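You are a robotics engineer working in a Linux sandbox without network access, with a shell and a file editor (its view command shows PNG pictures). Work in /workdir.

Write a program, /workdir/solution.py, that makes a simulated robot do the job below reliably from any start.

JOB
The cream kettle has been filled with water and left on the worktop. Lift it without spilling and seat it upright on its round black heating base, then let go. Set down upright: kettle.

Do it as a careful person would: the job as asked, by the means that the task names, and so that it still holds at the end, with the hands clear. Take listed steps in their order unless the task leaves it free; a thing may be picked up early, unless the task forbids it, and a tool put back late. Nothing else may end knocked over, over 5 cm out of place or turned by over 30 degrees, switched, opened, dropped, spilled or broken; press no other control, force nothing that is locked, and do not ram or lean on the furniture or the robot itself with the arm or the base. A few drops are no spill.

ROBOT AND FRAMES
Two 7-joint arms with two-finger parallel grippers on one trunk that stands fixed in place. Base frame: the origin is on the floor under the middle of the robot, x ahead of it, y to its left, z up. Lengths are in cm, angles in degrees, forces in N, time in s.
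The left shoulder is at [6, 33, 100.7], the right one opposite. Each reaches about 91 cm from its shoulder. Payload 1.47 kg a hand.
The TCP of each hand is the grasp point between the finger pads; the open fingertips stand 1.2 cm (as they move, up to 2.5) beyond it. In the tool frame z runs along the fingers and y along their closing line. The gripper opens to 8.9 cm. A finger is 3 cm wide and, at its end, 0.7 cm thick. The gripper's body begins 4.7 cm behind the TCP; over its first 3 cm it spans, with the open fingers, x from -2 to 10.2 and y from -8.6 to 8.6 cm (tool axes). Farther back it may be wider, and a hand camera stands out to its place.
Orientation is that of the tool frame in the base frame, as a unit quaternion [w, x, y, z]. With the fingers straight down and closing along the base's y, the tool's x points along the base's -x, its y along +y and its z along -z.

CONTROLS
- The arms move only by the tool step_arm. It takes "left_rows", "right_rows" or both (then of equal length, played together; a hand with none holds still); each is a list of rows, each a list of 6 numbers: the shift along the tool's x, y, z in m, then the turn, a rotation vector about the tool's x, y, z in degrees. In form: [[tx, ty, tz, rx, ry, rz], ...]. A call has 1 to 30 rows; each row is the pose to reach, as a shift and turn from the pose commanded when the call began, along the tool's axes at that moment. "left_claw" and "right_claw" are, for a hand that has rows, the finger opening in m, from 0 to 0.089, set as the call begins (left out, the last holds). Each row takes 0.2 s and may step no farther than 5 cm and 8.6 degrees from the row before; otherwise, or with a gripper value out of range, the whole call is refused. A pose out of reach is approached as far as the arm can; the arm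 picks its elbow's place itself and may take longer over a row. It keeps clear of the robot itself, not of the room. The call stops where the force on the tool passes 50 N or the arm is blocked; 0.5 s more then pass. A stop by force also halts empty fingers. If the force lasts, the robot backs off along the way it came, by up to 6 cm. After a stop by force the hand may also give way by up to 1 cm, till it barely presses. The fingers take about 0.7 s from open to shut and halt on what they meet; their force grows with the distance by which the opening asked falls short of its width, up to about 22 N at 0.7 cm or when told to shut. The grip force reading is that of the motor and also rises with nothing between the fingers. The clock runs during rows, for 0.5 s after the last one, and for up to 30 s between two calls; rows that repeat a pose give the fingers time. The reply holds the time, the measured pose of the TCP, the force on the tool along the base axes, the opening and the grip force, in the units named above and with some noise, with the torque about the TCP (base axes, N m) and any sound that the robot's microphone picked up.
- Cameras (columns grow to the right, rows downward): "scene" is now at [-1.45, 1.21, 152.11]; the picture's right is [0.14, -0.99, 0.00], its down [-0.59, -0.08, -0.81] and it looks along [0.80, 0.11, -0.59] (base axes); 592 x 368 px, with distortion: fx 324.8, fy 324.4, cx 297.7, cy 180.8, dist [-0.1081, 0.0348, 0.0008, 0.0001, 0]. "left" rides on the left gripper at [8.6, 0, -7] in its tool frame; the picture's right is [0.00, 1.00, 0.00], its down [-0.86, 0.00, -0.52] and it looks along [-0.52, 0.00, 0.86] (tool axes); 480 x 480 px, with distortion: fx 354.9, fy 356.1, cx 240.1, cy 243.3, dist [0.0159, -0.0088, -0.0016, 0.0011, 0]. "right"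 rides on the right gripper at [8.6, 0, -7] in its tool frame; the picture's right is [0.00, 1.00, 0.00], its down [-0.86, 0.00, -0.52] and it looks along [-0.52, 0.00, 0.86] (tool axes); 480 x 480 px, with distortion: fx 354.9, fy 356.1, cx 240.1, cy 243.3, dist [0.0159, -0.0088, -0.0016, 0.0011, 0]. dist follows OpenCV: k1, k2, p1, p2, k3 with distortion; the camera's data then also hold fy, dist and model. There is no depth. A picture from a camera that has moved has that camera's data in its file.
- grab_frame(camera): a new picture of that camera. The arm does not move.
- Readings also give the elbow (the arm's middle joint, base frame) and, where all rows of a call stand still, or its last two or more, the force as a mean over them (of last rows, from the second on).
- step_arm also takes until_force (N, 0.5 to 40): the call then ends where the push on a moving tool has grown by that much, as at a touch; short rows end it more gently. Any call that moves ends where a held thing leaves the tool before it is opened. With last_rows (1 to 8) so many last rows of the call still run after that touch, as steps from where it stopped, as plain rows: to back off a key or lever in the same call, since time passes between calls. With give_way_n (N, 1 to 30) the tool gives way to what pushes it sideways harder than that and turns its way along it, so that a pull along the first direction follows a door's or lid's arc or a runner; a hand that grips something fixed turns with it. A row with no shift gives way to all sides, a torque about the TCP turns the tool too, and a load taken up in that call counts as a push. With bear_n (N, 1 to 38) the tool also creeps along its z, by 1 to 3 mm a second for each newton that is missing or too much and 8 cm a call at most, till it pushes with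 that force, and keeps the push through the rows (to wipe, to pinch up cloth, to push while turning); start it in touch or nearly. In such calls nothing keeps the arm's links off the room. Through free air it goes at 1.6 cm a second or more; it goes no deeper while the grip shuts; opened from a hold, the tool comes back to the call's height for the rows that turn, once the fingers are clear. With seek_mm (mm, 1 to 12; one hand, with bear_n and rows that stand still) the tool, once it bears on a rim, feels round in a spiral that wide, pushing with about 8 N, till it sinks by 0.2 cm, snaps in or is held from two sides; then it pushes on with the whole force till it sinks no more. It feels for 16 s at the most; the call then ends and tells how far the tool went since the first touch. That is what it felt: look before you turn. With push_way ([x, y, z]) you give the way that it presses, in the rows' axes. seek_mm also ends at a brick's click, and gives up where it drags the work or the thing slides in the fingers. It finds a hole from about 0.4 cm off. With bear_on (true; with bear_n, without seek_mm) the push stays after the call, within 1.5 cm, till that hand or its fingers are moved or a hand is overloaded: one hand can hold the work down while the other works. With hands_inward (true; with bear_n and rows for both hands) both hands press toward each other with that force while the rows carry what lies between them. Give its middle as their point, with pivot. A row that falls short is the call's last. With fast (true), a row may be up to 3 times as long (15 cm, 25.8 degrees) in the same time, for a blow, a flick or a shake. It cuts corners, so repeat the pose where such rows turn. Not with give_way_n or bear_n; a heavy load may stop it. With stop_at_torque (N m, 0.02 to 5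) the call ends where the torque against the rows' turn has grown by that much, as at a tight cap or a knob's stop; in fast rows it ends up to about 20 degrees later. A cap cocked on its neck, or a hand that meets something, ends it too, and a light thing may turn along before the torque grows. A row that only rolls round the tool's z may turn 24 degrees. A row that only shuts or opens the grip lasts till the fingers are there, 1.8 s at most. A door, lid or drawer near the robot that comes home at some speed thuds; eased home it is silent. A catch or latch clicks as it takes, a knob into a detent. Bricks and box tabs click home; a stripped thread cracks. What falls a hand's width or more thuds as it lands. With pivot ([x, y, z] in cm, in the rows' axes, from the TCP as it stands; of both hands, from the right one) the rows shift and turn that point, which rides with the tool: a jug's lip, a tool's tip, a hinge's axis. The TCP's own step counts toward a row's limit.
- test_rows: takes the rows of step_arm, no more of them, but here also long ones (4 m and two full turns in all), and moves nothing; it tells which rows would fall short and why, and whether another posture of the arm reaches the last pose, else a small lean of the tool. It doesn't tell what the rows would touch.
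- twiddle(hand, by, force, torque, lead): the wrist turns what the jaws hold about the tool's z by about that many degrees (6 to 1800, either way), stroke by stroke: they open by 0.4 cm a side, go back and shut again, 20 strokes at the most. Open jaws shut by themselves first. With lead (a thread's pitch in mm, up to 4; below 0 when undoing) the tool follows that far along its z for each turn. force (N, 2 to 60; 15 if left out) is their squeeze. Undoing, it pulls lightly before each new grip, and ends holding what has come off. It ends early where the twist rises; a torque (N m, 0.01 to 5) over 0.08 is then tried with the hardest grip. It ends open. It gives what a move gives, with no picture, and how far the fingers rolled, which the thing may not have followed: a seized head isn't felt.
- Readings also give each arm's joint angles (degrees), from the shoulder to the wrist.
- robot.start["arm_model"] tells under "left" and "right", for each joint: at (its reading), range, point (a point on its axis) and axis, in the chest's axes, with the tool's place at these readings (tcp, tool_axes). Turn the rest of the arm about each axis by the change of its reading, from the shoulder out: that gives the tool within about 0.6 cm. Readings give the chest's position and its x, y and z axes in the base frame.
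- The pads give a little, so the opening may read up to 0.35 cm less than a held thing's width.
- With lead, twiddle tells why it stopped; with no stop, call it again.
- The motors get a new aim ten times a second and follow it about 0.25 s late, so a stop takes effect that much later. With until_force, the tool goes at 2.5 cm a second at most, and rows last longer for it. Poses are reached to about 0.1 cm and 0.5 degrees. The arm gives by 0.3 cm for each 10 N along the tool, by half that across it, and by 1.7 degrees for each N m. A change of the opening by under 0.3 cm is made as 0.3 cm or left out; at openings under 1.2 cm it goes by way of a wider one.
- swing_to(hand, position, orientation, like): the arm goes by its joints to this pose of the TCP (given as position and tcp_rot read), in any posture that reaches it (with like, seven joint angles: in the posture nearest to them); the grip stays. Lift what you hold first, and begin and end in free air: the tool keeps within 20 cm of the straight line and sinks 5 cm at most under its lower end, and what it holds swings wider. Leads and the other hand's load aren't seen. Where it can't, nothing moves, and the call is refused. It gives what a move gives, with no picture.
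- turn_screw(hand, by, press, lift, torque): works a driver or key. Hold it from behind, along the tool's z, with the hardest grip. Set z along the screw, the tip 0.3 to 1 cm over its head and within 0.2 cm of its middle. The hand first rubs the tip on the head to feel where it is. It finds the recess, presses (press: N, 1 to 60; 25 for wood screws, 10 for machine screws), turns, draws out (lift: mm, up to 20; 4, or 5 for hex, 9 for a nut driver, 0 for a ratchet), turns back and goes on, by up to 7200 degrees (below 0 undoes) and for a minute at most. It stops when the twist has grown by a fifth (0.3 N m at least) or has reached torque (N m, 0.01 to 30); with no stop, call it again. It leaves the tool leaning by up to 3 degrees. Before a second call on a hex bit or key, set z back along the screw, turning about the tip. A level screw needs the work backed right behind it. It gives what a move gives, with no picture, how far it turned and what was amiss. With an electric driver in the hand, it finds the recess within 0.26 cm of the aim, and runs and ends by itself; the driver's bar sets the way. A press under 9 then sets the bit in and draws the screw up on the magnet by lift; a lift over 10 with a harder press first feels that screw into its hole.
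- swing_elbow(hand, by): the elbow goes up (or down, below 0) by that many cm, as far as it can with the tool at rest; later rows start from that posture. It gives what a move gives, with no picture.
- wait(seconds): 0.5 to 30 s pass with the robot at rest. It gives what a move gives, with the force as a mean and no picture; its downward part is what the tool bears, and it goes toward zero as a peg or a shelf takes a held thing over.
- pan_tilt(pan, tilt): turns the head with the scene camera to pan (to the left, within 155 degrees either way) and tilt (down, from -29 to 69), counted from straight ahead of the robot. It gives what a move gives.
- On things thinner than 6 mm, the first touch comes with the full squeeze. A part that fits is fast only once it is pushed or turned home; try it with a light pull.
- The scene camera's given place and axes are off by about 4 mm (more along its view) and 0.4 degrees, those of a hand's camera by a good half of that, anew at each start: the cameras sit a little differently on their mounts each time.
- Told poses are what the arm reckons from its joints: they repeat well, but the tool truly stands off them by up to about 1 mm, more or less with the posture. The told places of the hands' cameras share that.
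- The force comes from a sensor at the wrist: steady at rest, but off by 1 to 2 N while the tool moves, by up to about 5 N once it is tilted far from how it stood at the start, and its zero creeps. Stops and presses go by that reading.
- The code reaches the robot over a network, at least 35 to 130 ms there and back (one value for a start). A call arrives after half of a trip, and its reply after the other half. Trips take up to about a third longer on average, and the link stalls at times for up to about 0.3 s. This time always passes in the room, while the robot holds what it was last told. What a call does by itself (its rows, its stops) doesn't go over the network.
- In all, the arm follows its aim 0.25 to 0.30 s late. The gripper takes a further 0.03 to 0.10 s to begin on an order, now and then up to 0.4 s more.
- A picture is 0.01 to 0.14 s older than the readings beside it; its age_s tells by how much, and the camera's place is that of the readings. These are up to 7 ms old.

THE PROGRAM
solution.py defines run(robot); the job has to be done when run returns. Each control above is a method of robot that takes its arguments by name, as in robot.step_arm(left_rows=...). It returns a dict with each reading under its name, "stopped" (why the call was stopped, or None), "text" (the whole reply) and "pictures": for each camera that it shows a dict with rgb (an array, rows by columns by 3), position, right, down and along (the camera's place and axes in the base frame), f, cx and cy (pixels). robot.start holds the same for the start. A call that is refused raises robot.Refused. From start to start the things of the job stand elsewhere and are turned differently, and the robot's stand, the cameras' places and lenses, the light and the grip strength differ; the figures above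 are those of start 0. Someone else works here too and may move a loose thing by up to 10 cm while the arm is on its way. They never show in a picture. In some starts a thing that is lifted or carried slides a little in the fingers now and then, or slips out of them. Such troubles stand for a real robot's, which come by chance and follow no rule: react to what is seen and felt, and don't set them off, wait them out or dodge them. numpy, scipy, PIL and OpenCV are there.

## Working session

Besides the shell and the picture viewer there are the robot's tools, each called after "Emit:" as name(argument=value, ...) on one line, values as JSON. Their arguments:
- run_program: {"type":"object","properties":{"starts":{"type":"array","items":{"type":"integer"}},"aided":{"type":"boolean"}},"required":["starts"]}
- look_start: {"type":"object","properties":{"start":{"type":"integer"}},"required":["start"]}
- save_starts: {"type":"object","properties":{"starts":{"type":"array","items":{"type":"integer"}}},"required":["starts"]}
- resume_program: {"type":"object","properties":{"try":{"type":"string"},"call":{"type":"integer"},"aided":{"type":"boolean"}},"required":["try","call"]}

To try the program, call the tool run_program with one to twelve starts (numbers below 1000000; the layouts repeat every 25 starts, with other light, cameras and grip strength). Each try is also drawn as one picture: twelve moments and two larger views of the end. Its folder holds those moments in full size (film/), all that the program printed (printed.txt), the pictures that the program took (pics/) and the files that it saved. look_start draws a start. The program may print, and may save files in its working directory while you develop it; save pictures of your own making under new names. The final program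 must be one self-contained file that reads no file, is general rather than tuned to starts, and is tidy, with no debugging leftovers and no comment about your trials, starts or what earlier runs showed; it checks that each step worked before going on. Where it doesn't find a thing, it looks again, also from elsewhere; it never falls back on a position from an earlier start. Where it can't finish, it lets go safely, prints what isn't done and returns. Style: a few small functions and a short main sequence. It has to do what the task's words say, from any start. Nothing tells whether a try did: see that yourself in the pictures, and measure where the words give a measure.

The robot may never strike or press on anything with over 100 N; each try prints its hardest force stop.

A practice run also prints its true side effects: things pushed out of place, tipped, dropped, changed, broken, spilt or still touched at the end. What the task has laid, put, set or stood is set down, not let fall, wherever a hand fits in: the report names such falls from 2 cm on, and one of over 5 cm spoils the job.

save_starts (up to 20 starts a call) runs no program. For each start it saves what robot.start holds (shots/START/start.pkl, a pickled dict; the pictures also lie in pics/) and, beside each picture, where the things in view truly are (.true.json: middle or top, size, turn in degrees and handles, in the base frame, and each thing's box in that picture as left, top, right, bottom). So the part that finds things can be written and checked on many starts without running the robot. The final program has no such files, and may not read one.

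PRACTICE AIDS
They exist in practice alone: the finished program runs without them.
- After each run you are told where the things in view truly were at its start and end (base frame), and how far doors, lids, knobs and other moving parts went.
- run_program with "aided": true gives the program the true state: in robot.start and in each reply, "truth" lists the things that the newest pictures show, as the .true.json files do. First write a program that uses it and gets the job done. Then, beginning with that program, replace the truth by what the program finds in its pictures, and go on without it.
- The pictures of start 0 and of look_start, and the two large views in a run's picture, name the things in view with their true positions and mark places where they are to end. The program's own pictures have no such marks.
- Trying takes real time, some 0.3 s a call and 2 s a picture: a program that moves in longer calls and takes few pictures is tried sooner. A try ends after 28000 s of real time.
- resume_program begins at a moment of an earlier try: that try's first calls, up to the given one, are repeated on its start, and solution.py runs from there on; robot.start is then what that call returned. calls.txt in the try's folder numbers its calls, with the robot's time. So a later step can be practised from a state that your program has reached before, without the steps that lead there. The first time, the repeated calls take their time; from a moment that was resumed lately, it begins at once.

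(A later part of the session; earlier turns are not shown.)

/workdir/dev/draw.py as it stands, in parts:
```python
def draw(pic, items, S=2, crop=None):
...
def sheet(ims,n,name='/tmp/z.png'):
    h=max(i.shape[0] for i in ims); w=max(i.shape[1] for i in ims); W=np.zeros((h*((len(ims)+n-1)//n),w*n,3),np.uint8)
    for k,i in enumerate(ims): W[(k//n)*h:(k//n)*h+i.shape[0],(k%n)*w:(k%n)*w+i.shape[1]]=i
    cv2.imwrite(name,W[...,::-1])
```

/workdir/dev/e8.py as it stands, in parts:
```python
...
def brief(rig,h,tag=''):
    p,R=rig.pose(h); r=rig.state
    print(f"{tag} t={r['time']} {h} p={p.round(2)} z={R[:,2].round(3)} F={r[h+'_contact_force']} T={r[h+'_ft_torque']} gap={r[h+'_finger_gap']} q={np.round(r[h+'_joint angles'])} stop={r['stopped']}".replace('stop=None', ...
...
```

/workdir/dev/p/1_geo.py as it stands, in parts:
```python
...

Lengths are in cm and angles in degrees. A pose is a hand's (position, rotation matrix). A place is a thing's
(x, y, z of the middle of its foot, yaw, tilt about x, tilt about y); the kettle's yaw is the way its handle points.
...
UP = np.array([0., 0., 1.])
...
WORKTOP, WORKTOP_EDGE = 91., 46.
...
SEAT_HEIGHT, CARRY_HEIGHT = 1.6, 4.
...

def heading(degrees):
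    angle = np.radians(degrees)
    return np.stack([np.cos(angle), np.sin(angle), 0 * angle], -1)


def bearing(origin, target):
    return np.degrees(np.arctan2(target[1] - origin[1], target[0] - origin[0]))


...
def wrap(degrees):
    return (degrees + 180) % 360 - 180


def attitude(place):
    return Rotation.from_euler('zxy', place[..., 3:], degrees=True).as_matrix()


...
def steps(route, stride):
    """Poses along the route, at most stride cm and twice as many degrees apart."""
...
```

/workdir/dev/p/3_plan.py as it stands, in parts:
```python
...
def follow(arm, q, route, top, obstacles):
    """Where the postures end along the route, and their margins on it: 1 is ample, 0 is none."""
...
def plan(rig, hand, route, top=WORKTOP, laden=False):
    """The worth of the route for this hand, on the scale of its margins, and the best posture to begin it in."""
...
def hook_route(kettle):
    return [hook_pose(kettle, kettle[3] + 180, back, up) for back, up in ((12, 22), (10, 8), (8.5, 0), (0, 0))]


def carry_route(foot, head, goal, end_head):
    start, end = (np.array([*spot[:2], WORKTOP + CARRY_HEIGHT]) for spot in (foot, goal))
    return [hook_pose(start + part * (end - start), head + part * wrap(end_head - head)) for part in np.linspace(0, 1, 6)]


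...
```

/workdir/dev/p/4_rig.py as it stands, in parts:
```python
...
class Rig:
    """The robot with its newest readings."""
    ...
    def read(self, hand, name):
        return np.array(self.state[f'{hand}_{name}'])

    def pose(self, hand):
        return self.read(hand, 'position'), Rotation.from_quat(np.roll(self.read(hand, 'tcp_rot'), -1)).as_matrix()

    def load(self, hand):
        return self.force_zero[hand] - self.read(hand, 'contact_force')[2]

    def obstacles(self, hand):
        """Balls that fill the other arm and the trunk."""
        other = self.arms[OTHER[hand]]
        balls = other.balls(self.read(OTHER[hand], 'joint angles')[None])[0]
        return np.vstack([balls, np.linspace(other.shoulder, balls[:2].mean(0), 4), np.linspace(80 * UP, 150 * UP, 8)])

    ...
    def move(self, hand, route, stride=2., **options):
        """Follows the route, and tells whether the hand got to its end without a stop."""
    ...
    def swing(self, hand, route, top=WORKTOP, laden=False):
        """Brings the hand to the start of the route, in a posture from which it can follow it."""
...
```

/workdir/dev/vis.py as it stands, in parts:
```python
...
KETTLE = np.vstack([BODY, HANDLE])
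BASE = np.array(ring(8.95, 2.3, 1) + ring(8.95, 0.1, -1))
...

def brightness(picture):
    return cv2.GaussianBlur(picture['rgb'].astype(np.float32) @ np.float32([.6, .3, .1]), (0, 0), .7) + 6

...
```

View /tmp/z.png

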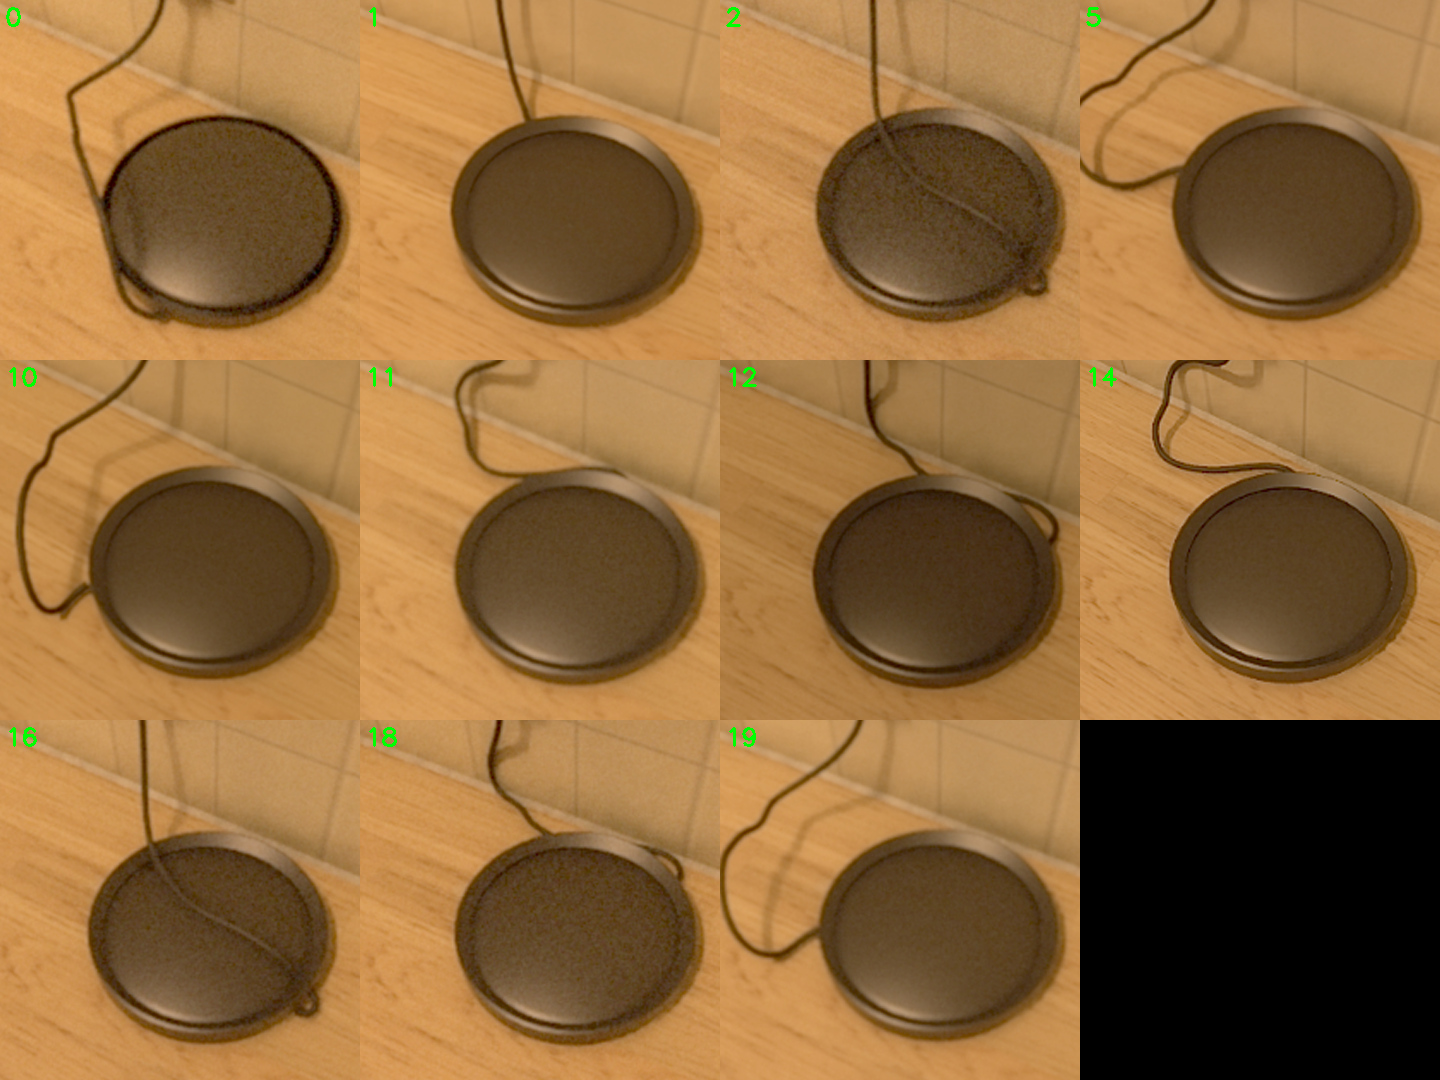

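```bash
cd /workdir; cut -c1-330 runs/012_start1/printed.txt | head -30; cat runs/012_start1/calls.txt | cut -c1-300 | tail -12; for s in 0 3 4 5 7 8 9; do echo $s; grep -E "^(plan|turn |entry|SETB|offset|carry)" runs/012_start$s/printed.txt | cut -c1-200 | awk '!/^carry/ || ++c%5==0'; done; cat dev/sweep5.py
```

```text
watch t=5.1 left p=[ 39.98  58.03 128.  ] z=[ 0.623 -0.77  -0.138] F=[-0.5, -0.6, -0.9] T=[-0.09, -0.09, 0.1] gap=8.88 q=[ 34. -30. -81.  98.  52.  96. -93.] 
watch t=7.6 right p=[ 39.97 -38.06 127.97] z=[ 0.624  0.769 -0.137] F=[-0.1, 0.0, 0.5] T=[0.02, 0.02, -0.05] gap=8.88 q=[-48. -34.  -5. 129.  78. 102. -97.] 
   survey {'kettle': [62.3, 31.2, 91.0, -67.0, 0.0, 0.0], 'base': [96.3, -6.3, 91.6, 0.0, 0.0, 0.0], 'btilt': 4}
plan -inf right 20
turn left -30
entry t=21.2 left p=[ 59.56  22.46 127.32] z=[ 0.5   -0.012 -0.866] F=[-0.5, 0.3, -1.3] T=[-0.05, -0.17, -0.03] gap=8.88 q=[ 38.  -3. -23.  80.  -8.  73. -55.] 
   turn entry {'kettle': [62.3, 31.2, 91.0, -67.0, 0.0, 0.0], 'base': [96.3, -6.3, 91.6, 0.0, 0.0, 0.0], 'btilt': 4}
   turn sight {'kettle': [62.3, 31.2, 91.0, -67.0, 0.0, 0.0], 'base': [96.3, -6.3, 91.6, 0.0, 0.0, 0.0], 'btilt': 4}
shut t=29.8 left p=[ 66.1   22.47 109.46] z=[ 0.493 -0.021 -0.87 ] F=[1.0, 3.0, 0.0] T=[-0.17, 0.22, -0.27] gap=2.89 q=[ 34.   4. -24. 103.  -3.  44. -57.] 
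turned t=32.7 left p=[ 61.03  21.1  109.58] z=[ 0.511 -0.017 -0.859] F=[1.4, -1.1, 2.9] T=[-0.39, -0.18, 0.06] gap=2.72 q=[ 36.  -6. -21. 114. -13.  42. -74.] 
watch t=41.2 left p=[ 39.97  57.97 128.05] z=[ 0.62  -0.772 -0.139] F=[-0.9, -0.4, -0.9] T=[-0.1, -0.09, 0.13] gap=6.01 q=[ -12.    5.  -62.   95.   79.  125. -104.] 
   survey {'kettle': [60.1, 30.7, 91.0, -81.0, 0.0, 0.0], 'base': [96.3, -6.3, 91.6, 0.0, 0.0, 0.0], 'btilt': 4}
plan 0.9613823987664125 right 12
SETBACK swing_to was refused: it found no way there; nothing moved
   survey {'kettle': [60.1, 30.7, 91.0, -81.0, 0.0, 0.0], 'base': [96.3, -6.3, 91.6, 0.0, 0.0, 0.0], 'btilt': 4}
plan 0.961070571726797 right 12
SETBACK swing_to was refused: it found no way there; nothing moved
   survey {'kettle': [60.1, 30.7, 91.0, -81.0, 0.0, 0.0], 'base': [96.3, -6.3, 91.6, 0.0, 0.0, 0.0], 'btilt': 4}
plan 0.9610043357634138 right 20
SETBACK swing_to was refused: it found no way there; nothing moved
   survey {'kettle': [60.1, 30.7, 91.0, -81.0, 0.0, 0.0], 'base': [96.3, -6.3, 91.6, 0.0, 0.0, 0.0], 'btilt': 4}
plan 0.9617958588262405 right 20
SETBACK swing_to was refused: it found no way there; nothing moved
   survey {'kettle': [60.1, 30.7, 91.0, -81.0, 0.0, 0.0], 'base': [96.3, -6.3, 91.6, 0.0, 0.0, 0.0], 'btilt': 4}
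plan 0.9611082738843317 right 12
SETBACK swing_to was refused: it found no way there; nothing moved
..........................................................................................................................................................................................................................................................................................................................................
30 46.0 s pan_tilt
31 46.1 s grab_frame
32 46.2 s grab_frame
33 46.3 s grab_frame
34 48.0 s pan_tilt
35 48.1 s grab_frame
36 48.1 s grab_frame
37 48.2 s grab_frame
38 49.8 s pan_tilt
39 49.9 s grab_frame
40 50.0 s grab_frame
41 50.0 s grab_frame
0
plan 0.14237895500792752 right 12
turn left -105
entry t=26.9 left p=[ 51.82  26.47 127.29] z=[ 0.499  0.017 -0.866] F=[0.8, 0.5, 0.8] T=[-0.07, 0.17, -0.03] gap=8.88 q=[-45. -26.  38.  96.  18.  75.  60.] 
plan 0.664751174093108 left -12
entry t=55.6 left p=[ 49.19  50.63 127.63] z=[ 0.662 -0.743  0.101] F=[-0.5, 1.6, -0.1] T=[0.02, 0.0, -0.09] gap=6.03 q=[  10.  -10.  -60.  112.   85.   97. -106.] 
carry t=78.8 left p=[ 87.19   6.7  109.33] z=[ 0.845 -0.527  0.093] F=[-5.0, 1.7, -14.7] T=[0.8, 1.51, -0.62] gap=1.27 q=[  35.   50.  -33.   64.  154.   36. -130.] 
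SETBACK base moved
plan -23.667549930021078 left -7
SETBACK no arm can turn the handle
plan -23.515820450711903 left -20
SETBACK no arm can turn the handle
plan -23.305149112791508 left -20
SETBACK no arm can turn the handle
plan -23.667549930021078 left -7
SETBACK no arm can turn the handle
3
plan -inf right 20
turn left 75
entry t=27.3 left p=[ 60.34  28.65 127.33] z=[ 0.485 -0.109 -0.868] F=[0.8, -1.1, 0.4] T=[0.14, 0.14, 0.05] gap=8.87 q=[-42.  -3.  43.  80.   9.  73.  42.] 
plan 0.8544727532646132 left -12
entry t=56.5 left p=[ 52.2   41.86 127.61] z=[ 0.121 -0.987  0.102] F=[-2.2, 3.1, 0.3] T=[0.09, 0.04, 0.27] gap=6.03 q=[  -7.   21.  -46.   88.  101.  137. -102.] 
carry t=81.3 left p=[ 86.35  10.12 109.69] z=[ 0.873 -0.478  0.099] F=[1.4, 0.0, -12.5] T=[0.61, 1.0, -0.08] gap=1.25 q=[  33.   45.  -30.   72.  155.   37. -137.] 
offset [ 4.00e-02 -2.60e-01  1.60e+00  1.52e+02  0.00e+00  0.00e+00]
4
plan 0.3883840349317872 right 7
turn left 60
entry t=21.3 left p=[ 46.69  14.72 127.39] z=[ 0.481 -0.145 -0.865] F=[0.0, 0.2, -0.2] T=[-0.06, -0.03, -0.03] gap=8.87 q=[  33.  -22.   -5.   99.   -8.   73. -127.] 
plan 0.9736301157638018 right 12
entry t=48.9 right p=[ 63.34  -6.26 127.53] z=[0.069 0.993 0.099] F=[-1.7, -1.1, 0.4] T=[-0.08, 0.04, -0.25] gap=8.87 q=[  12.   16.  -11.   87.  100.   87. -104.] 
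carry t=70.9 right p=[ 75.49 -21.03 109.47] z=[0.913 0.394 0.106] F=[-4.2, -1.6, -13.8] T=[-0.4, 1.03, 0.04] gap=1.41 q=[  15.   16.  -11.  110.  155.   46. -157.] 
offset [ 9.00e-02  2.50e-01  1.60e+00 -1.57e+02  0.00e+00  0.00e+00]
5
plan -inf right 20
turn left -60
entry t=20.7 left p=[ 59.88   8.21 127.39] z=[ 0.462 -0.188 -0.867] F=[0.3, -0.2, -0.2] T=[0.0, 0.01, 0.03] gap=8.88 q=[ 83.  23. -83.  67.  31.  80. -30.] 
plan 0.8565047159549698 right 12
entry t=46.8 right p=[ 59.15  -8.95 127.6 ] z=[-0.155  0.982  0.106] F=[0.2, -0.8, 0.2] T=[-0.07, -0.01, 0.0] gap=8.88 q=[  22.   22.  -32.   84.  104.  110. -101.] 
carry t=71.3 right p=[ 86.45 -10.84 109.53] z=[0.875 0.473 0.105] F=[-0.3, -0.4, -13.6] T=[-0.54, 1.07, 0.1] gap=1.36 q=[  33.   45.  -31.   72.  156.   38. -137.] 
offset [ 2.70e-01 -2.00e-02  1.60e+00 -1.51e+02  0.00e+00  0.00e+00]
7
plan 0.9760401929635917 right 20
entry t=12.8 right p=[ 61.58 -31.75 127.59] z=[0.189 0.977 0.099] F=[-2.1, -2.0, -2.2] T=[0.29, -0.04, -0.25] gap=8.9 q=[ -17.   17.  -12.   87.   95.  109. -102.] 
carry t=34.1 right p=[ 81.26 -26.28 110.03] z=[0.878 0.467 0.101] F=[-1.5, -1.5, -15.8] T=[-0.36, 0.62, 0.07] gap=1.25 q=[   1.   26.   -3.   95.  138.   47. -144.] 
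offset [ 1.00e-01  1.40e-01  1.60e+00 -1.53e+02  0.00e+00  0.00e+00]
8
plan 0.9730357009126095 right 20
entry t=11.5 right p=[ 61.49  -3.   127.64] z=[-0.073  0.992  0.101] F=[0.4, -0.2, 0.6] T=[-0.06, -0.06, 0.04] gap=8.87 q=[   2.   20.    5.   82.   94.   89. -102.] 
carry t=32.2 right p=[ 69.95 -14.8  109.52] z=[0.778 0.62  0.102] F=[-0.1, 0.2, -13.7] T=[-0.64, 0.78, -0.05] gap=1.29 q=[   2.   10.    6.  118.  139.   52. -150.] 
offset [ 0.00e+00  1.10e-01  1.60e+00 -1.42e+02  0.00e+00  0.00e+00]
9
plan -0.12430103879739385 left -7
turn left -75
entry t=26.5 left p=[ 48.39  32.58 127.35] z=[ 0.495  0.057 -0.867] F=[0.0, 0.6, -0.4] T=[-0.09, -0.03, -0.04] gap=8.88 q=[-50. -33.  31. 101.  23.  78.  24.] 
plan 0.8384637333387476 left -12
entry t=53.4 left p=[ 48.17  53.31 127.6 ] z=[ 0.725 -0.681  0.103] F=[-0.1, 0.9, -0.7] T=[-0.06, -0.06, -0.08] gap=6.0 q=[   4.  -12.  -57.  114.   85.   94. -107.] 
carry t=76.7 left p=[ 86.56  10.17 109.49] z=[ 0.871 -0.48   0.103] F=[0.3, 1.1, -13.4] T=[0.54, 0.89, -0.13] gap=1.28 q=[  33.   45.  -30.   71.  155.   37. -136.] 
offset [ 2.00e-02 -2.80e-01  1.60e+00  1.51e+02  0.00e+00  0.00e+00]
import sys; sys.path.insert(0,'/workdir/dev')
from sweep import *
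rig=ready(st)
def parts(rig,hand,route):
    arm,now,obstacles=rig.arms[hand],rig.q[hand],rig.obstacles(hand)
    seeds=np.random.default_rng(0).uniform([-140,-45,-140,30,-170,0,-170],[140,45,140,150,170,130,170],(100,7))
    q,miss=arm.solve(np.vstack([now,seeds]),route[0],40); q=q0=q[(miss<.05)&(np.abs(q[:,1])<48)]
    if not len(q): return 'X'
    M=np.full((6,len(q)),9.); far=np.array([[999,0,0.]])
    for pose in steps([route[0],*route],3):
        moved,miss=arm.solve(q,pose,4); B=arm.balls(moved)[:,:-3]
        M[:5]=np.minimum(M[:5],[np.minimum(moved-arm.limits[:,0],arm.limits[:,1]-moved).min(1)/20,clearance(B,111,far)/5,(np.linalg.norm(B[...,None,:]-obstacles,axis=-1).min((1,2))-11)/5,2-np.abs(moved-q).max(1)/20,2-miss/.1]); q=moved
    for part in np.linspace(.1,1,10):
        M[5]=np.minimum(M[5],.5+clearance(arm.balls(now+part*(q0-now)),114,obstacles)/5)
    j=M.min(0).argmax()
    return '.' if M[:,j].min()>.5 else 'LCOJMS'[M[:,j].argmin()]
for k in [(50,30),(54,22),(56,29),(53,40),(52,0),(62,35),(66,8),(72,8),(70,-3),(65,-11)]:
    print(k,*[h+' '+''.join(parts(rig,h,turn_route(np.array([*k,91,y,0,0.]),20,rig.arms[h].shoulder)) for y in range(-180,180,15)) for h in SIDE])
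```

```bash
cd /workdir; sed -n 20,32p runs/012_start1/calls.txt; cat > dev/e10.py <<'EOF'

def run(robot):
    rig=Rig(robot); hand='right'
    kettle=np.array([60.1,30.7,91,-81,0,0]); base=np.array([96.3,-6.3,91.6,0,0,0])
    az=bearing(rig.arms[hand].shoulder,base)
    route=hook_route(kettle)+carry_route(kettle,99,base,az+12)
    for i in range(4):
        worth,posture=plan(rig,hand,route,laden=True); print(worth,posture.round(),rig.read(hand,'joint angles'))
        print('rows',follow(rig.arms[hand],rig.read(hand,'joint angles')[None],[rig.pose(hand),*route],WORKTOP,rig.obstacles(hand)))
        try: rig.swing(hand,route,laden=True); brief(rig,hand,'swung'); break
        except Setback as e: print(e)
        way=list(steps([rig.pose(hand),route[0]],3))
        rig.move(hand,way[:len(way)//2],4); brief(rig,hand,'half')
EOF
cat dev/p/1_geo.py dev/p/3_plan.py dev/p/4_rig.py dev/e8.py dev/e10.py > solution.py
```

```text
20 38.4 s step_arm
21 41.2 s swing_to
22 42.2 s pan_tilt
23 42.3 s grab_frame
24 42.4 s grab_frame
25 42.4 s grab_frame
26 44.1 s pan_tilt
27 44.2 s grab_frame
28 44.2 s grab_frame
29 44.3 s grab_frame
30 46.0 s pan_tilt
31 46.1 s grab_frame
32 46.2 s grab_frame
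```

Emit:
resume_program(try="012_start1", call=29, aided=true)

```text
start 1: the program ran to its end; ended at 51 s after 8 calls; force stops 0; side effects: none; picture: runs/014_start1/film.png
truly, at the start (base frame, cm): kettle middle [63.3, 28.6, 100.8], turned -67.0 degrees; kettle base middle [96.8, -6.2, 92.7], turned 141.0 degrees; kettle lid middle [62.3, 31.2, 110.9], turned to -0.0 degrees (shut 0.0, open 82.0); kettle switch middle [55.4, 22.6, 93.2], turned to -0.0 degrees (shut 0.0, open 14.0)
truly, at the end (base frame, cm): kettle middle [60.5, 28.0, 100.8], turned -81.0 degrees; kettle base middle [96.3, -6.3, 92.7], turned 145.0 degrees; kettle lid middle [60.1, 30.7, 110.9], turned to -0.0 degrees (shut 0.0, open 82.0); kettle switch middle [51.3, 24.0, 93.2], turned to 0.0 degrees (shut 0.0, open 14.0)
truly, parts that move: kettle lid turns from 0 (shut) to 82 (open) degrees: -0 at the start, -0 to -0 on the way, -0 at the end; kettle switch turns from 0 (shut) to 14 (open) degrees: -0 at the start, -0 to -0 on the way, 0 at the end
0.9610583431092753 [ 26.  37. -15.  59. 106.  86. -95.] [-48.3 -33.8  -4.9 129.3  77.9 102.1 -97.5]
rows (array([[  -4.15285491,   51.83962433,   32.66630767,   57.53884911,
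         140.02194357,   19.67911067, -166.15559279]]), array([0.44222036]))
swing_to was refused: it found no way there; nothing moved
half t=46.6 right p=[ 51.61 -13.93 127.76] z=[ 0.257  0.966 -0.014] F=[-0.2, 0.0, -0.6] T=[0.16, -0.03, -0.09] gap=8.88 q=[ -31.  -17.   21.  119.   96.   87. -102.] 
0.9682303705687798 [ 25.  37. -14.  58. 105.  86. -95.] [ -30.8  -17.1   21.1  119.3   96.1   87.  -101.6]
rows (array([[  -3.22186559,   51.30205171,   30.68885723,   57.82401181,
         140.42601864,   20.28841341, -164.97779733]]), array([0.50111013]))
swing_to was refused: it found no way there; nothing moved
half t=48.5 right p=[ 56.9   -3.31 127.7 ] z=[0.077 0.996 0.036] F=[0.5, -0.2, -0.1] T=[0.09, 0.0, 0.02] gap=8.88 q=[ -22.    4.   31.  101.   94.   77. -104.] 
0.9720272922132785 [ 25.  37. -13.  58. 104.  86. -95.] [ -22.3    3.9   31.4  100.9   93.5   77.1 -103.9]
rows (array([[  -2.60726289,   50.97110824,   29.40921833,   58.003778  ,
         140.68963918,   20.67653675, -164.22771628]]), array([0.53861419]))
swing_to was refused: it found no way there; nothing moved
half t=49.8 right p=[ 59.49   1.94 127.64] z=[-0.02   0.997  0.069] F=[0.2, -0.1, -0.1] T=[0.09, 0.0, -0.05] gap=8.88 q=[ -15.   17.   34.   88.   88.   73. -103.] 
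0.9736795200500233 [ 27.  37. -17.  59. 107.  87. -95.] [ -15.4   17.3   34.3   87.7   88.1   72.8 -103. ]
rows (array([[  -2.30543318,   50.81515177,   28.78767922,   58.0897936 ,
         140.81824145,   20.86334194, -163.8666677 ]]), array([0.55666661]))
swing_to was refused: it found no way there; nothing moved
half t=50.9 right p=[ 60.79   4.64 127.61] z=[-0.064  0.995  0.075] F=[0.6, 0.4, 0.2] T=[0.06, -0.01, 0.02] gap=8.88 q=[ -13.   25.   38.   80.   83.   70. -101.]
```

```bash
cd /workdir; cat > dev/logs.py <<'EOF'
import pickle,glob,numpy as np
def logs(pattern='runs/01[12]_start*'):
    for f in sorted(glob.glob('/workdir/'+pattern+'/log.pkl')):
        for e in pickle.load(open(f,'rb')):
            e['run']=f.split('/')[-2]
            e['pics']=[{k:(np.array(v) if isinstance(v,list) else v) for k,v in p.items()} for p in e['pics']]
            yield e
EOF
cat > /tmp/a.py <<'EOF'
import sys; sys.path.insert(0,'dev')
from logs import *
exec(open('dev/vis.py').read()); exec(open('dev/draw.py').read())
ims=[]
for e in logs('runs/012_start5'):
    print(e['tag'],e['cams'])
    if e['tag'] in('turn sight','sight','prehook','near','final','lifted'):
        for c,p in zip(e['cams'],e['pics']):
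            if c=='scene' and e['tag']!='near': continue
            k,b=e['truth']['kettle'],e['truth']['base']
            ims.append(draw(p,[(KETTLE,k,None)]+([(BASE,b,k)] if e['tag'] in('near','final') else []),2,400))
print(len(ims)); sheet(ims[:12],4)
EOF
python /tmp/a.py
```

```text
survey ('scene', 'left', 'right')
turn entry ('left',)
turn sight ('left', 'right', 'scene')
survey ('scene', 'left', 'right')
entry ('right',)
sight ('right', 'left', 'scene')
prehook ('right', 'left')
lifted ('left', 'right')
near ('left', 'scene', 'right')
down ('left',)
final ('left', 'right', 'scene')
13
```

View /tmp/z.png

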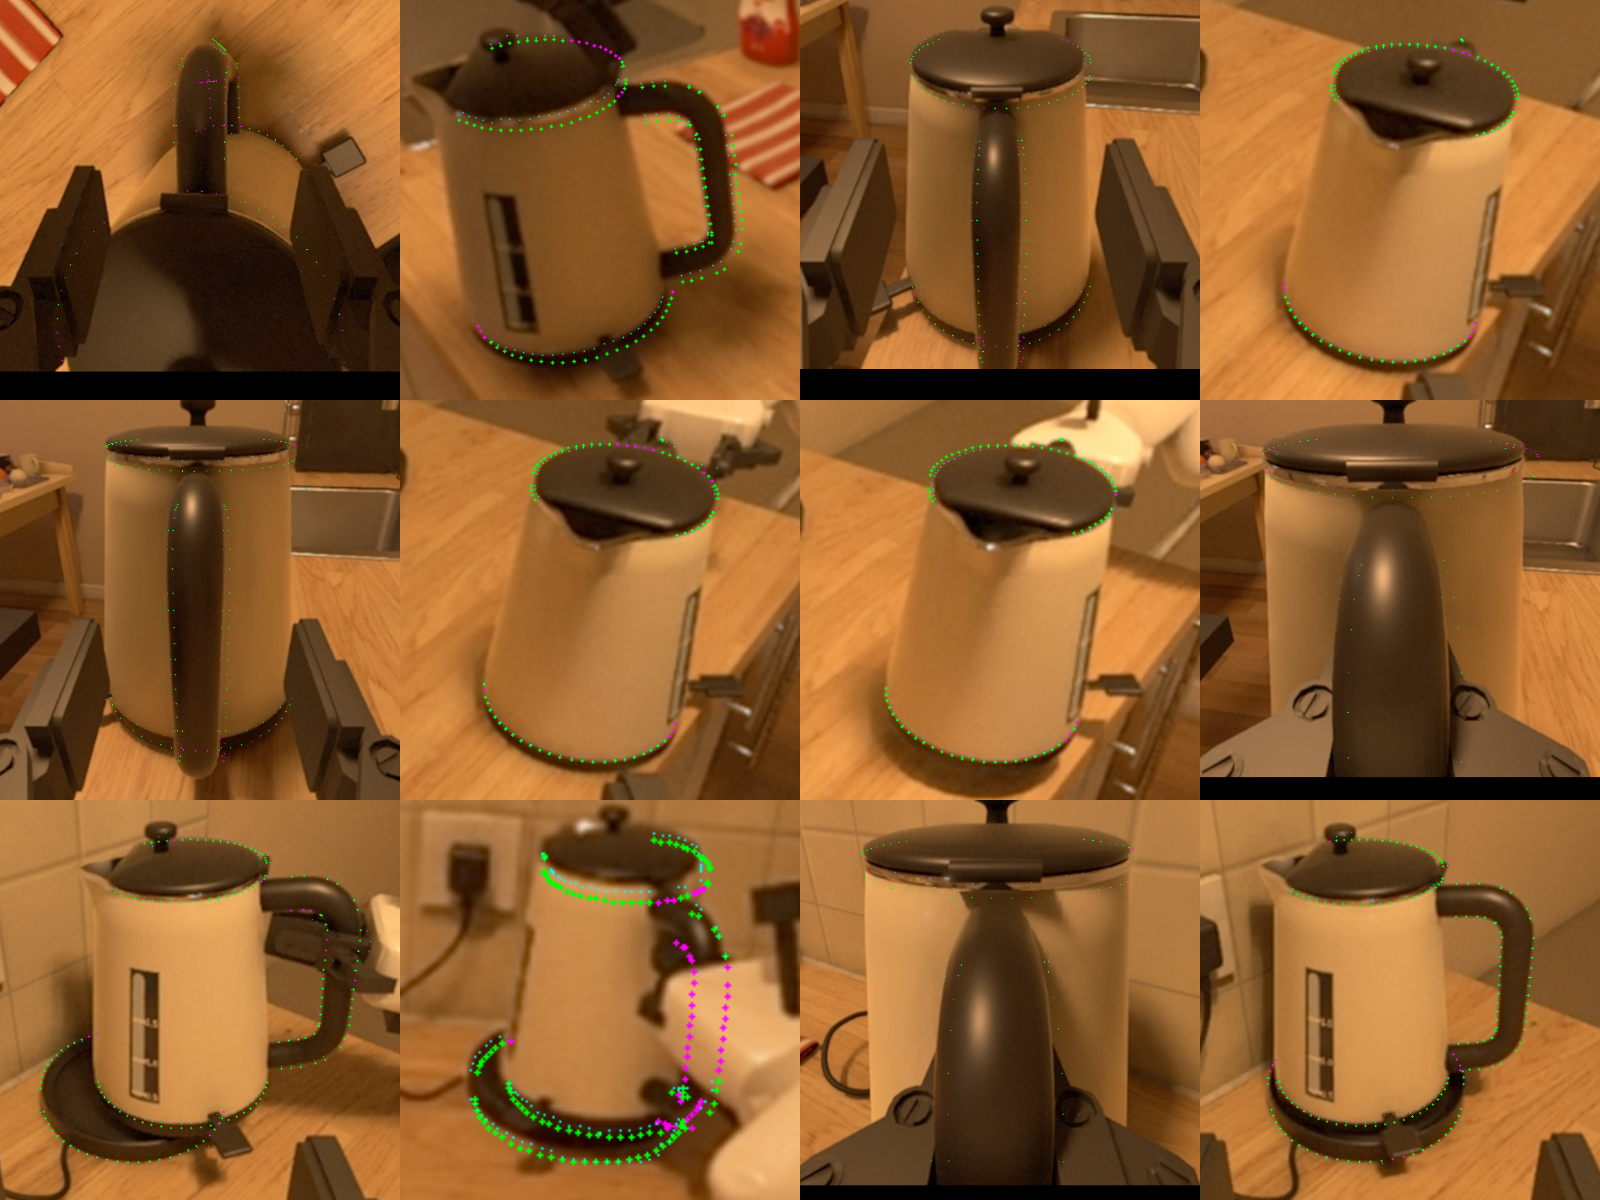

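```bash
cd /workdir; cat > dev/p/2_see.py <<'EOF'
# Seeing
# A shape is a table of points on its dark-to-light outlines. Each row holds an anchor, the outline's tangent, the level
# and upright half-axes of the rounding about the anchor, and the side (1 up, -1 down, 0 any) on which it shows.

def ring(radius, height, side, span=180, dark_inside=True, dome=0.):
    return [[*(heading(angle) * radius * (not dome) + height * UP), *heading(angle + (90 if dark_inside else -90)),
             radius * bool(dome), dome, side] for angle in np.arange(3. - span, span, 6)]


def tube(corners, radius):
    line = np.insert(corners, 1, 0, 1)
    return [[*(a + part * (b - a)), *(way * (b - a)), radius, radius, 0] for a, b in zip(line, line[1:])
            for part in np.linspace(0, 1, round(np.linalg.norm(b - a) / .8), endpoint=False) for way in (1, -1)]


BODY = np.array(ring(7.75, 1.2, 1, dark_inside=False) + ring(6.05, 19.55, -1, 132) + ring(6.05, 19.85, 1, 132, dome=1.2))
HANDLE = np.array(tube([(7, 17.85), (9.5, 18.1), (11.1, 17.4), (11.95, 15.8), (12.5, 7), (12, 5.3), (10.5, 4.4), (8.4, 3.9)], 1.16))
KETTLE = np.vstack([BODY, HANDLE])
BASE = np.array(ring(8.95, 2.3, 1) + ring(8.95, .1, -1))


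def project(picture, points):
    x, y, depth = np.moveaxis((points - picture['position']) @ picture['axes'].T, -1, 0)
    x, y = np.clip(np.array([x, y]) / np.maximum(depth, 1e-3), -1.6, 1.6)
    k1, k2, p1, p2, k3 = picture['dist']
    r2 = x * x + y * y
    gain = 1 + r2 * (k1 + r2 * (k2 + r2 * k3))
    return np.stack([picture['cy'] + picture['fy'] * (y * gain + 2 * p2 * x * y + p1 * (r2 + 2 * y * y)),
                     picture['cx'] + picture['f'] * (x * gain + 2 * p1 * x * y + p2 * (r2 + 2 * x * x))])


def develop(picture):
    """Adds the camera's axes and a smooth brightness image, in which wood and cream are light."""
    brightness = cv2.GaussianBlur(picture['rgb'].astype(np.float32) @ np.float32([.6, .3, .1]), (0, 0), .7) + 6
    return dict(picture, brightness=brightness, position=np.array(picture['position']),
                axes=np.array([picture['right'], picture['down'], picture['along']]))


def brightness_at(picture, points):
    return map_coordinates(picture['brightness'], project(picture, points), order=1, mode='nearest')


def behind_kettle(points, eye, kettle):
    ray, start = eye - points, points - kettle[..., None, :3]
    nearest = -np.sum(start[..., :2] * ray[..., :2], -1) / np.sum(ray[..., :2] ** 2, -1)
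    spot = start + np.clip(np.minimum(nearest, (20.5 - start[..., 2]) / ray[..., 2]), 0, 1)[..., None] * ray
    return (np.hypot(spot[..., 0], spot[..., 1]) < 8.1 - .08 * spot[..., 2]) & (spot[..., 2] > -.5)


def outline(shape, places, picture, kettle):
    """The shape's outline points at these places, their directions from dark to light, and which of them are in view."""
    turn, eye, axes = attitude(places).swapaxes(-1, -2), picture['position'], shape[:, [6, 6, 7]]
    anchors = points = shape[:, :3] @ turn + places[..., None, :3]
    for _ in range(2):
        normals = unit(np.cross(shape[:, 3:6] @ turn, eye - points))
        points = anchors + axes * unit(axes * normals + 1e-9)
    row, column = project(picture, points)
    rows, columns = picture['brightness'].shape
    seen = (normals[..., 2] * shape[:, 8] >= 0) & (np.minimum(row, column) > 4) & (row < rows - 5) & (column < columns - 5)
    on_body = (shape[:, 8] != 0) & (places is kettle)
    return points, normals, seen & (on_body | ~behind_kettle(points, eye, kettle))


def contrast(shape, places, picture, kettle):
    points, normals, seen = outline(shape, places, picture, kettle)
    dark = np.minimum(brightness_at(picture, points - .4 * normals), brightness_at(picture, points - 1.1 * normals))
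    step = np.log(brightness_at(picture, points + 1.2 * normals) / dark)
    return np.sum(np.clip(step, -.3, 1) * seen, -1) / np.maximum(seen.sum(-1), len(shape) / 4)


def search(shape, pictures, heights, kettle=None):
    """The place on the worktop at which the shape's outlines stand out most."""
    places = np.stack(np.meshgrid(np.arange(48., 104), np.arange(-36., 60), heights, 0, 0, 0), -1).reshape(96, 56, -1, 6)
    flat = places.reshape(-1, 6)
    scores = [contrast(shape[::3], flat, picture, flat if kettle is None else kettle).reshape(96, 56, -1) for picture in pictures]
    return flat[np.argmax(sum(score + maximum_filter(score, (3, 3, 1)) for score in scores))]


def edge_offsets(picture, points, normals, reach):
    """How far along its normal each point's edge lies, whether that edge is clear, and a pixel's size there."""
    pixel = np.linalg.norm(points - picture['position'], axis=1) / picture['f']
    offsets = np.linspace(-1, 1, 41) * (reach + 4 * pixel[:, None])
    profile = brightness_at(picture, points[:, None] + offsets[..., None] * normals[:, None])
    rise, between = np.maximum(np.diff(profile), 0), (offsets[:, 1:] + offsets[:, :-1]) / 2
    peak = np.argmax(rise / np.sqrt(profile[:, 1:]) * np.exp(-(between / offsets[:, :1]) ** 2), 1)
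    near = np.abs(between - between[np.arange(len(peak)), peak, None]) < 2.5 * pixel[:, None]
    offset = np.average(between, 1, near * rise ** 2 + 1e-9)
    dark, light = (brightness_at(picture, points + (offset + side * 2.5 * pixel)[:, None] * normals) for side in (-1, 1))
    return offset, light > 1.35 * dark, pixel


def fit(pictures, kettle, base, kettle_spread):
    """Kettle and base fitted to the edges near them, and for each the share of its outline that its best picture shows.

    The cameras' small mounting errors are fitted along, so that they cancel between the two things.
    """
    spread = np.vstack([kettle_spread, [3, 3, .2, 1, 1, 1], np.tile(.3, (len(pictures), 6))])
    change = np.zeros_like(spread)
    for reach in (2, 1.6, 1.2, .8, .5, .3, .2, .2):
        places = list(change[:2] + [kettle, base])
        rows, misses, support = [np.diag(1 / spread.ravel())], [-(change / spread).ravel()], [0, 0]
        for camera, picture in enumerate(pictures, 2):
            picture = dict(picture, position=picture['position'] + change[camera, :3],
                           axes=picture['axes'] @ attitude(change[camera]).T)
            for thing, shape in enumerate((KETTLE, BASE)):
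                points, normals, seen = outline(shape, places[thing], picture, places[0])
                offset, clear, pixel = edge_offsets(picture, points, normals, reach)
                rates = np.zeros((len(points), *spread.shape))
                for index, centre, sign in ((thing, places[thing][:3], 1), (camera, picture['position'], -1)):
                    rates[:, index] = sign * np.hstack([normals, np.radians(np.cross(points - centre, normals)[:, [2, 0, 1]])])
                weight = (seen & clear) / (.2 + 2 * pixel + reach / 2) / np.sqrt(1 + (offset / (reach / 2 + pixel)) ** 4)
                rows.append(rates.reshape(len(points), -1) * weight[:, None])
                misses.append(offset * weight)
                hits = np.sum(seen & clear & (np.abs(offset) < .15 + pixel))
                support[thing] = max(support[thing], hits / max(seen.sum(), len(shape) / 4))
        change += np.linalg.lstsq(np.vstack(rows), np.concatenate(misses), rcond=None)[0].reshape(-1, 6)
    return *(change[:2] + [kettle, base]), support


def find(pictures):
    kettle = search(BODY, pictures, [WORKTOP, WORKTOP + SEAT_HEIGHT])
    turned = kettle + np.arange(0, 360, 4)[:, None] * np.eye(6)[3]
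    kettle = turned[np.argmax(sum(contrast(HANDLE, turned, picture, kettle) for picture in pictures))]
    return fit(pictures, kettle, search(BASE, pictures, [WORKTOP], kettle), [3, 3, 1, 15, 2, 2])


EOF
python - <<'EOF'
s=open('/workdir/dev/p/1_geo.py').read()
s=s.replace('''def heading(degrees):''','''def unit(vectors):
    return vectors / np.linalg.norm(vectors, axis=-1, keepdims=True)


def heading(degrees):''')
open('/workdir/dev/p/1_geo.py','w').write(s)
EOF
cat > dev/draw.py <<'EOF'
def draw(pic, kettle, base=None, size=400, crop=True):
    im=(255*(pic['rgb']/255.)**.7).astype(np.uint8); pts=[]
    for shape,place in ((KETTLE,kettle),(BASE,base)):
        if place is None: continue
        P,N,seen=outline(shape,place,pic,kettle); o,clear,px=edge_offsets(pic,P,N,.2)
        pts+=[(p[::-1],c and abs(d)<.15+x) for p,s,c,d,x in zip(project(pic,P).T,seen,clear,o,px) if s]
    if crop and pts:
        a=np.array([p for p,_ in pts]); c=(a.min(0)+a.max(0))/2; w=(a.max(0)-a.min(0)).max()*.62
    else: c=np.array(im.shape[1::-1])/2; w=c.max()
    k=size/2/w; M=np.array([[k,0,size/2-c[0]*k],[0,k,size/2-c[1]*k]]); im=cv2.warpAffine(im,M,(size,size),flags=cv2.INTER_CUBIC)
    for p,h in pts: cv2.circle(im,tuple(np.round(M@[*p,1]).astype(int)),1,(0,255,0) if h else (255,0,255),-1)
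    return im
def sheet(ims,n,name='/tmp/z.png'):
    h=max(i.shape[0] for i in ims); w=max(i.shape[1] for i in ims); W=np.zeros((h*((len(ims)+n-1)//n),w*n,3),np.uint8)
    for k,i in enumerate(ims): W[(k//n)*h:(k//n)*h+i.shape[0],(k%n)*w:(k%n)*w+i.shape[1]]=i
    cv2.imwrite(name,W[...,::-1])
EOF
cat > dev/lib.py <<'EOF'
import sys,os,time; os.environ['OMP_NUM_THREADS']='1'; os.environ['OPENBLAS_NUM_THREADS']='1'
sys.path.insert(0,'/workdir/dev')
from logs import *
for f in ('p/1_geo','p/2_see','p/3_plan','draw'): exec(open(f'/workdir/dev/{f}.py').read())
np.set_printoptions(precision=2,suppress=True,linewidth=200)
EOF
cat > /tmp/a.py <<'EOF'
import sys; sys.path.insert(0,'/workdir/dev')
from lib import *
for e in logs('runs/01[123]_start*'):
    if e['tag']!='survey': continue
    t=time.time(); k,b,s=find([develop(p) for p in e['pics']]); dk=k-e['truth']['kettle']; dk[3]=wrap(dk[3])
    print(e['run'],dk,(b-e['truth']['base'])[:3],np.array(s),round(time.time()-t,1))
EOF
python /tmp/a.py
```

```text
011_start10 [ 0.38  0.52  0.33  0.27 -0.07 -0.93] [ 0.15  0.42 -0.03] [0.88 0.98] 2.0
011_start10 [ 0.31  0.25  0.31 -0.01  0.08 -0.71] [ 0.18  0.34 -0.03] [0.96 0.97] 2.2
011_start6 [-0.05  0.37 -0.01 -0.79  0.15 -0.32] [ 0.16  0.27 -0.03] [0.84 0.93] 1.9
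011_start6 [ 0.21  0.49 -0.08  0.04 -0.28 -0.57] [ 0.2   0.3  -0.05] [0.88 0.93] 1.8
012_start0 [ 0.47  0.2   0.18 -0.1   0.1  -0.86] [ 0.66 -0.23 -0.02] [0.92 1.  ] 1.9
012_start0 [ 0.71 -0.29  0.07  0.17  0.18 -0.57] [ 0.72 -0.4  -0.02] [0.89 1.  ] 1.9
012_start0 [ 1.01 -0.92  0.92 -1.26 -3.84 -2.68] [-6.24  8.12  0.01] [0.53 0.43] 1.9
012_start0 [ 1.   -0.91  0.91 -1.31 -3.76 -2.61] [-6.28  8.15  0.01] [0.52 0.43] 1.9
012_start0 [ 0.92 -0.91  0.94 -1.49 -3.68 -2.39] [-6.27  8.13  0.01] [0.52 0.46] 1.8
012_start0 [ 0.99 -0.91  0.96 -1.22 -3.83 -2.68] [-6.21  8.12 -0.  ] [0.53 0.43] 1.8
012_start1 [ 0.23  0.2  -0.26 -1.04 -0.14 -0.73] [ 0.26  0.01 -0.63] [0.88 1.  ] 1.8
012_start1 [ 0.15  0.21 -0.18 -0.11  0.13 -0.82] [ 0.1  -0.   -0.62] [0.9 1. ] 1.7
012_start1 [ 0.15  0.2  -0.19 -0.16  0.11 -0.81] [ 0.1  -0.01 -0.62] [0.89 1.  ] 1.7
012_start1 [ 0.15  0.21 -0.19 -0.15  0.13 -0.8 ] [ 0.1  -0.01 -0.62] [0.9 1. ] 1.8
012_start1 [ 0.15  0.2  -0.18 -0.14  0.12 -0.81] [ 0.1  -0.   -0.62] [0.9 1. ] 1.8
012_start1 [ 0.16  0.2  -0.19 -0.15  0.12 -0.82] [ 0.1  -0.   -0.62] [0.9 1. ] 1.8
012_start2 [ 0.52 -0.07  0.19  0.65 -0.45 -0.84] [ 0.44  0.21 -0.04] [0.82 1.  ] 1.8
012_start2 [ 0.65 -0.02  0.16 -0.04  0.11 -1.11] [ 0.47  0.09 -0.05] [0.82 1.  ] 1.7
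012_start3 [-0.38 -0.27  0.03  0.07 -0.36 -0.23] [-0.31 -0.19 -0.06] [0.93 1.  ] 1.6
012_start3 [-0.33 -0.19  0.06 -0.86  0.03 -0.13] [-0.41 -0.27 -0.05] [0.88 1.  ] 1.7
012_start4 [ 0.55  0.01 -0.08  0.33  0.18 -0.79] [ 0.27 -0.24 -0.06] [0.89 0.9 ] 1.7
012_start4 [ 0.4   0.14 -0.06  0.43  0.11 -1.06] [ 0.34 -0.15 -0.08] [0.93 0.9 ] 1.6
012_start5 [ 0.17  0.42  0.16 -0.6   0.35 -0.45] [0.45 0.15 0.02] [0.86 1.  ] 1.7
012_start5 [ 0.4   0.28  0.13 -0.77 -0.34 -0.63] [0.49 0.17 0.01] [0.88 1.  ] 1.7
012_start7 [ 0.58  0.52  0.24  0.49  0.11 -1.15] [0.49 0.34 0.  ] [0.79 0.95] 1.7
012_start8 [ 0.26  0.47  0.05 -0.51 -0.15 -0.5 ] [0.13 0.06 0.01] [0.93 0.92] 1.8
012_start9 [ 0.72  0.2   0.15 -0.57 -0.02 -0.72] [ 0.64 -0.29 -0.01] [0.93 1.  ] 1.8
012_start9 [ 0.85 -0.14  0.1   0.17  0.37 -0.84] [ 0.67 -0.47 -0.01] [0.89 1.  ] 1.8
013_start0 [ 0.46  0.19  0.18 -0.07  0.15 -0.84] [ 0.65 -0.25 -0.01] [0.92 1.  ] 1.8
013_start1 [ 0.24  0.21 -0.27 -1.01 -0.1  -0.76] [ 0.24  0.01 -0.62] [0.88 1.  ] 1.8
013_start10 [ 0.4   0.52  0.32  0.28 -0.02 -0.92] [ 0.17  0.4  -0.03] [0.9  0.97] 1.7
013_start11 [ 0.14  0.11 -0.05 -0.81  0.18 -0.53] [ 0.45 -0.05 -0.04] [0.93 0.98] 1.7
013_start12 [ 0.41  0.18  0.03 -0.86 -0.01 -0.56] [ 0.27 -0.01 -0.03] [0.9  0.98] 1.8
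013_start14 [ 0.23  0.15 -0.01  0.1  -0.39 -0.43] [ 0.27  0.58 -0.05] [0.89 1.  ] 1.9
013_start16 [ 0.17  0.36  0.06 -0.44  0.1  -0.67] [ 0.12  0.12 -0.06] [0.92 1.  ] 1.7
013_start18 [ 0.23  0.35 -0.07 -0.03  0.2  -0.77] [ 0.17  0.09 -0.09] [0.87 0.98] 1.7
013_start19 [ 0.45  0.1   0.09  0.63  0.19 -0.97] [ 0.33 -0.11 -0.07] [0.87 0.95] 1.8
013_start2 [ 0.54 -0.07  0.2   0.74 -0.5  -0.88] [ 0.46  0.22 -0.04] [0.82 1.  ] 1.8
013_start5 [ 0.15  0.42  0.18 -0.63  0.35 -0.49] [0.44 0.16 0.02] [0.86 1.  ] 1.7
```

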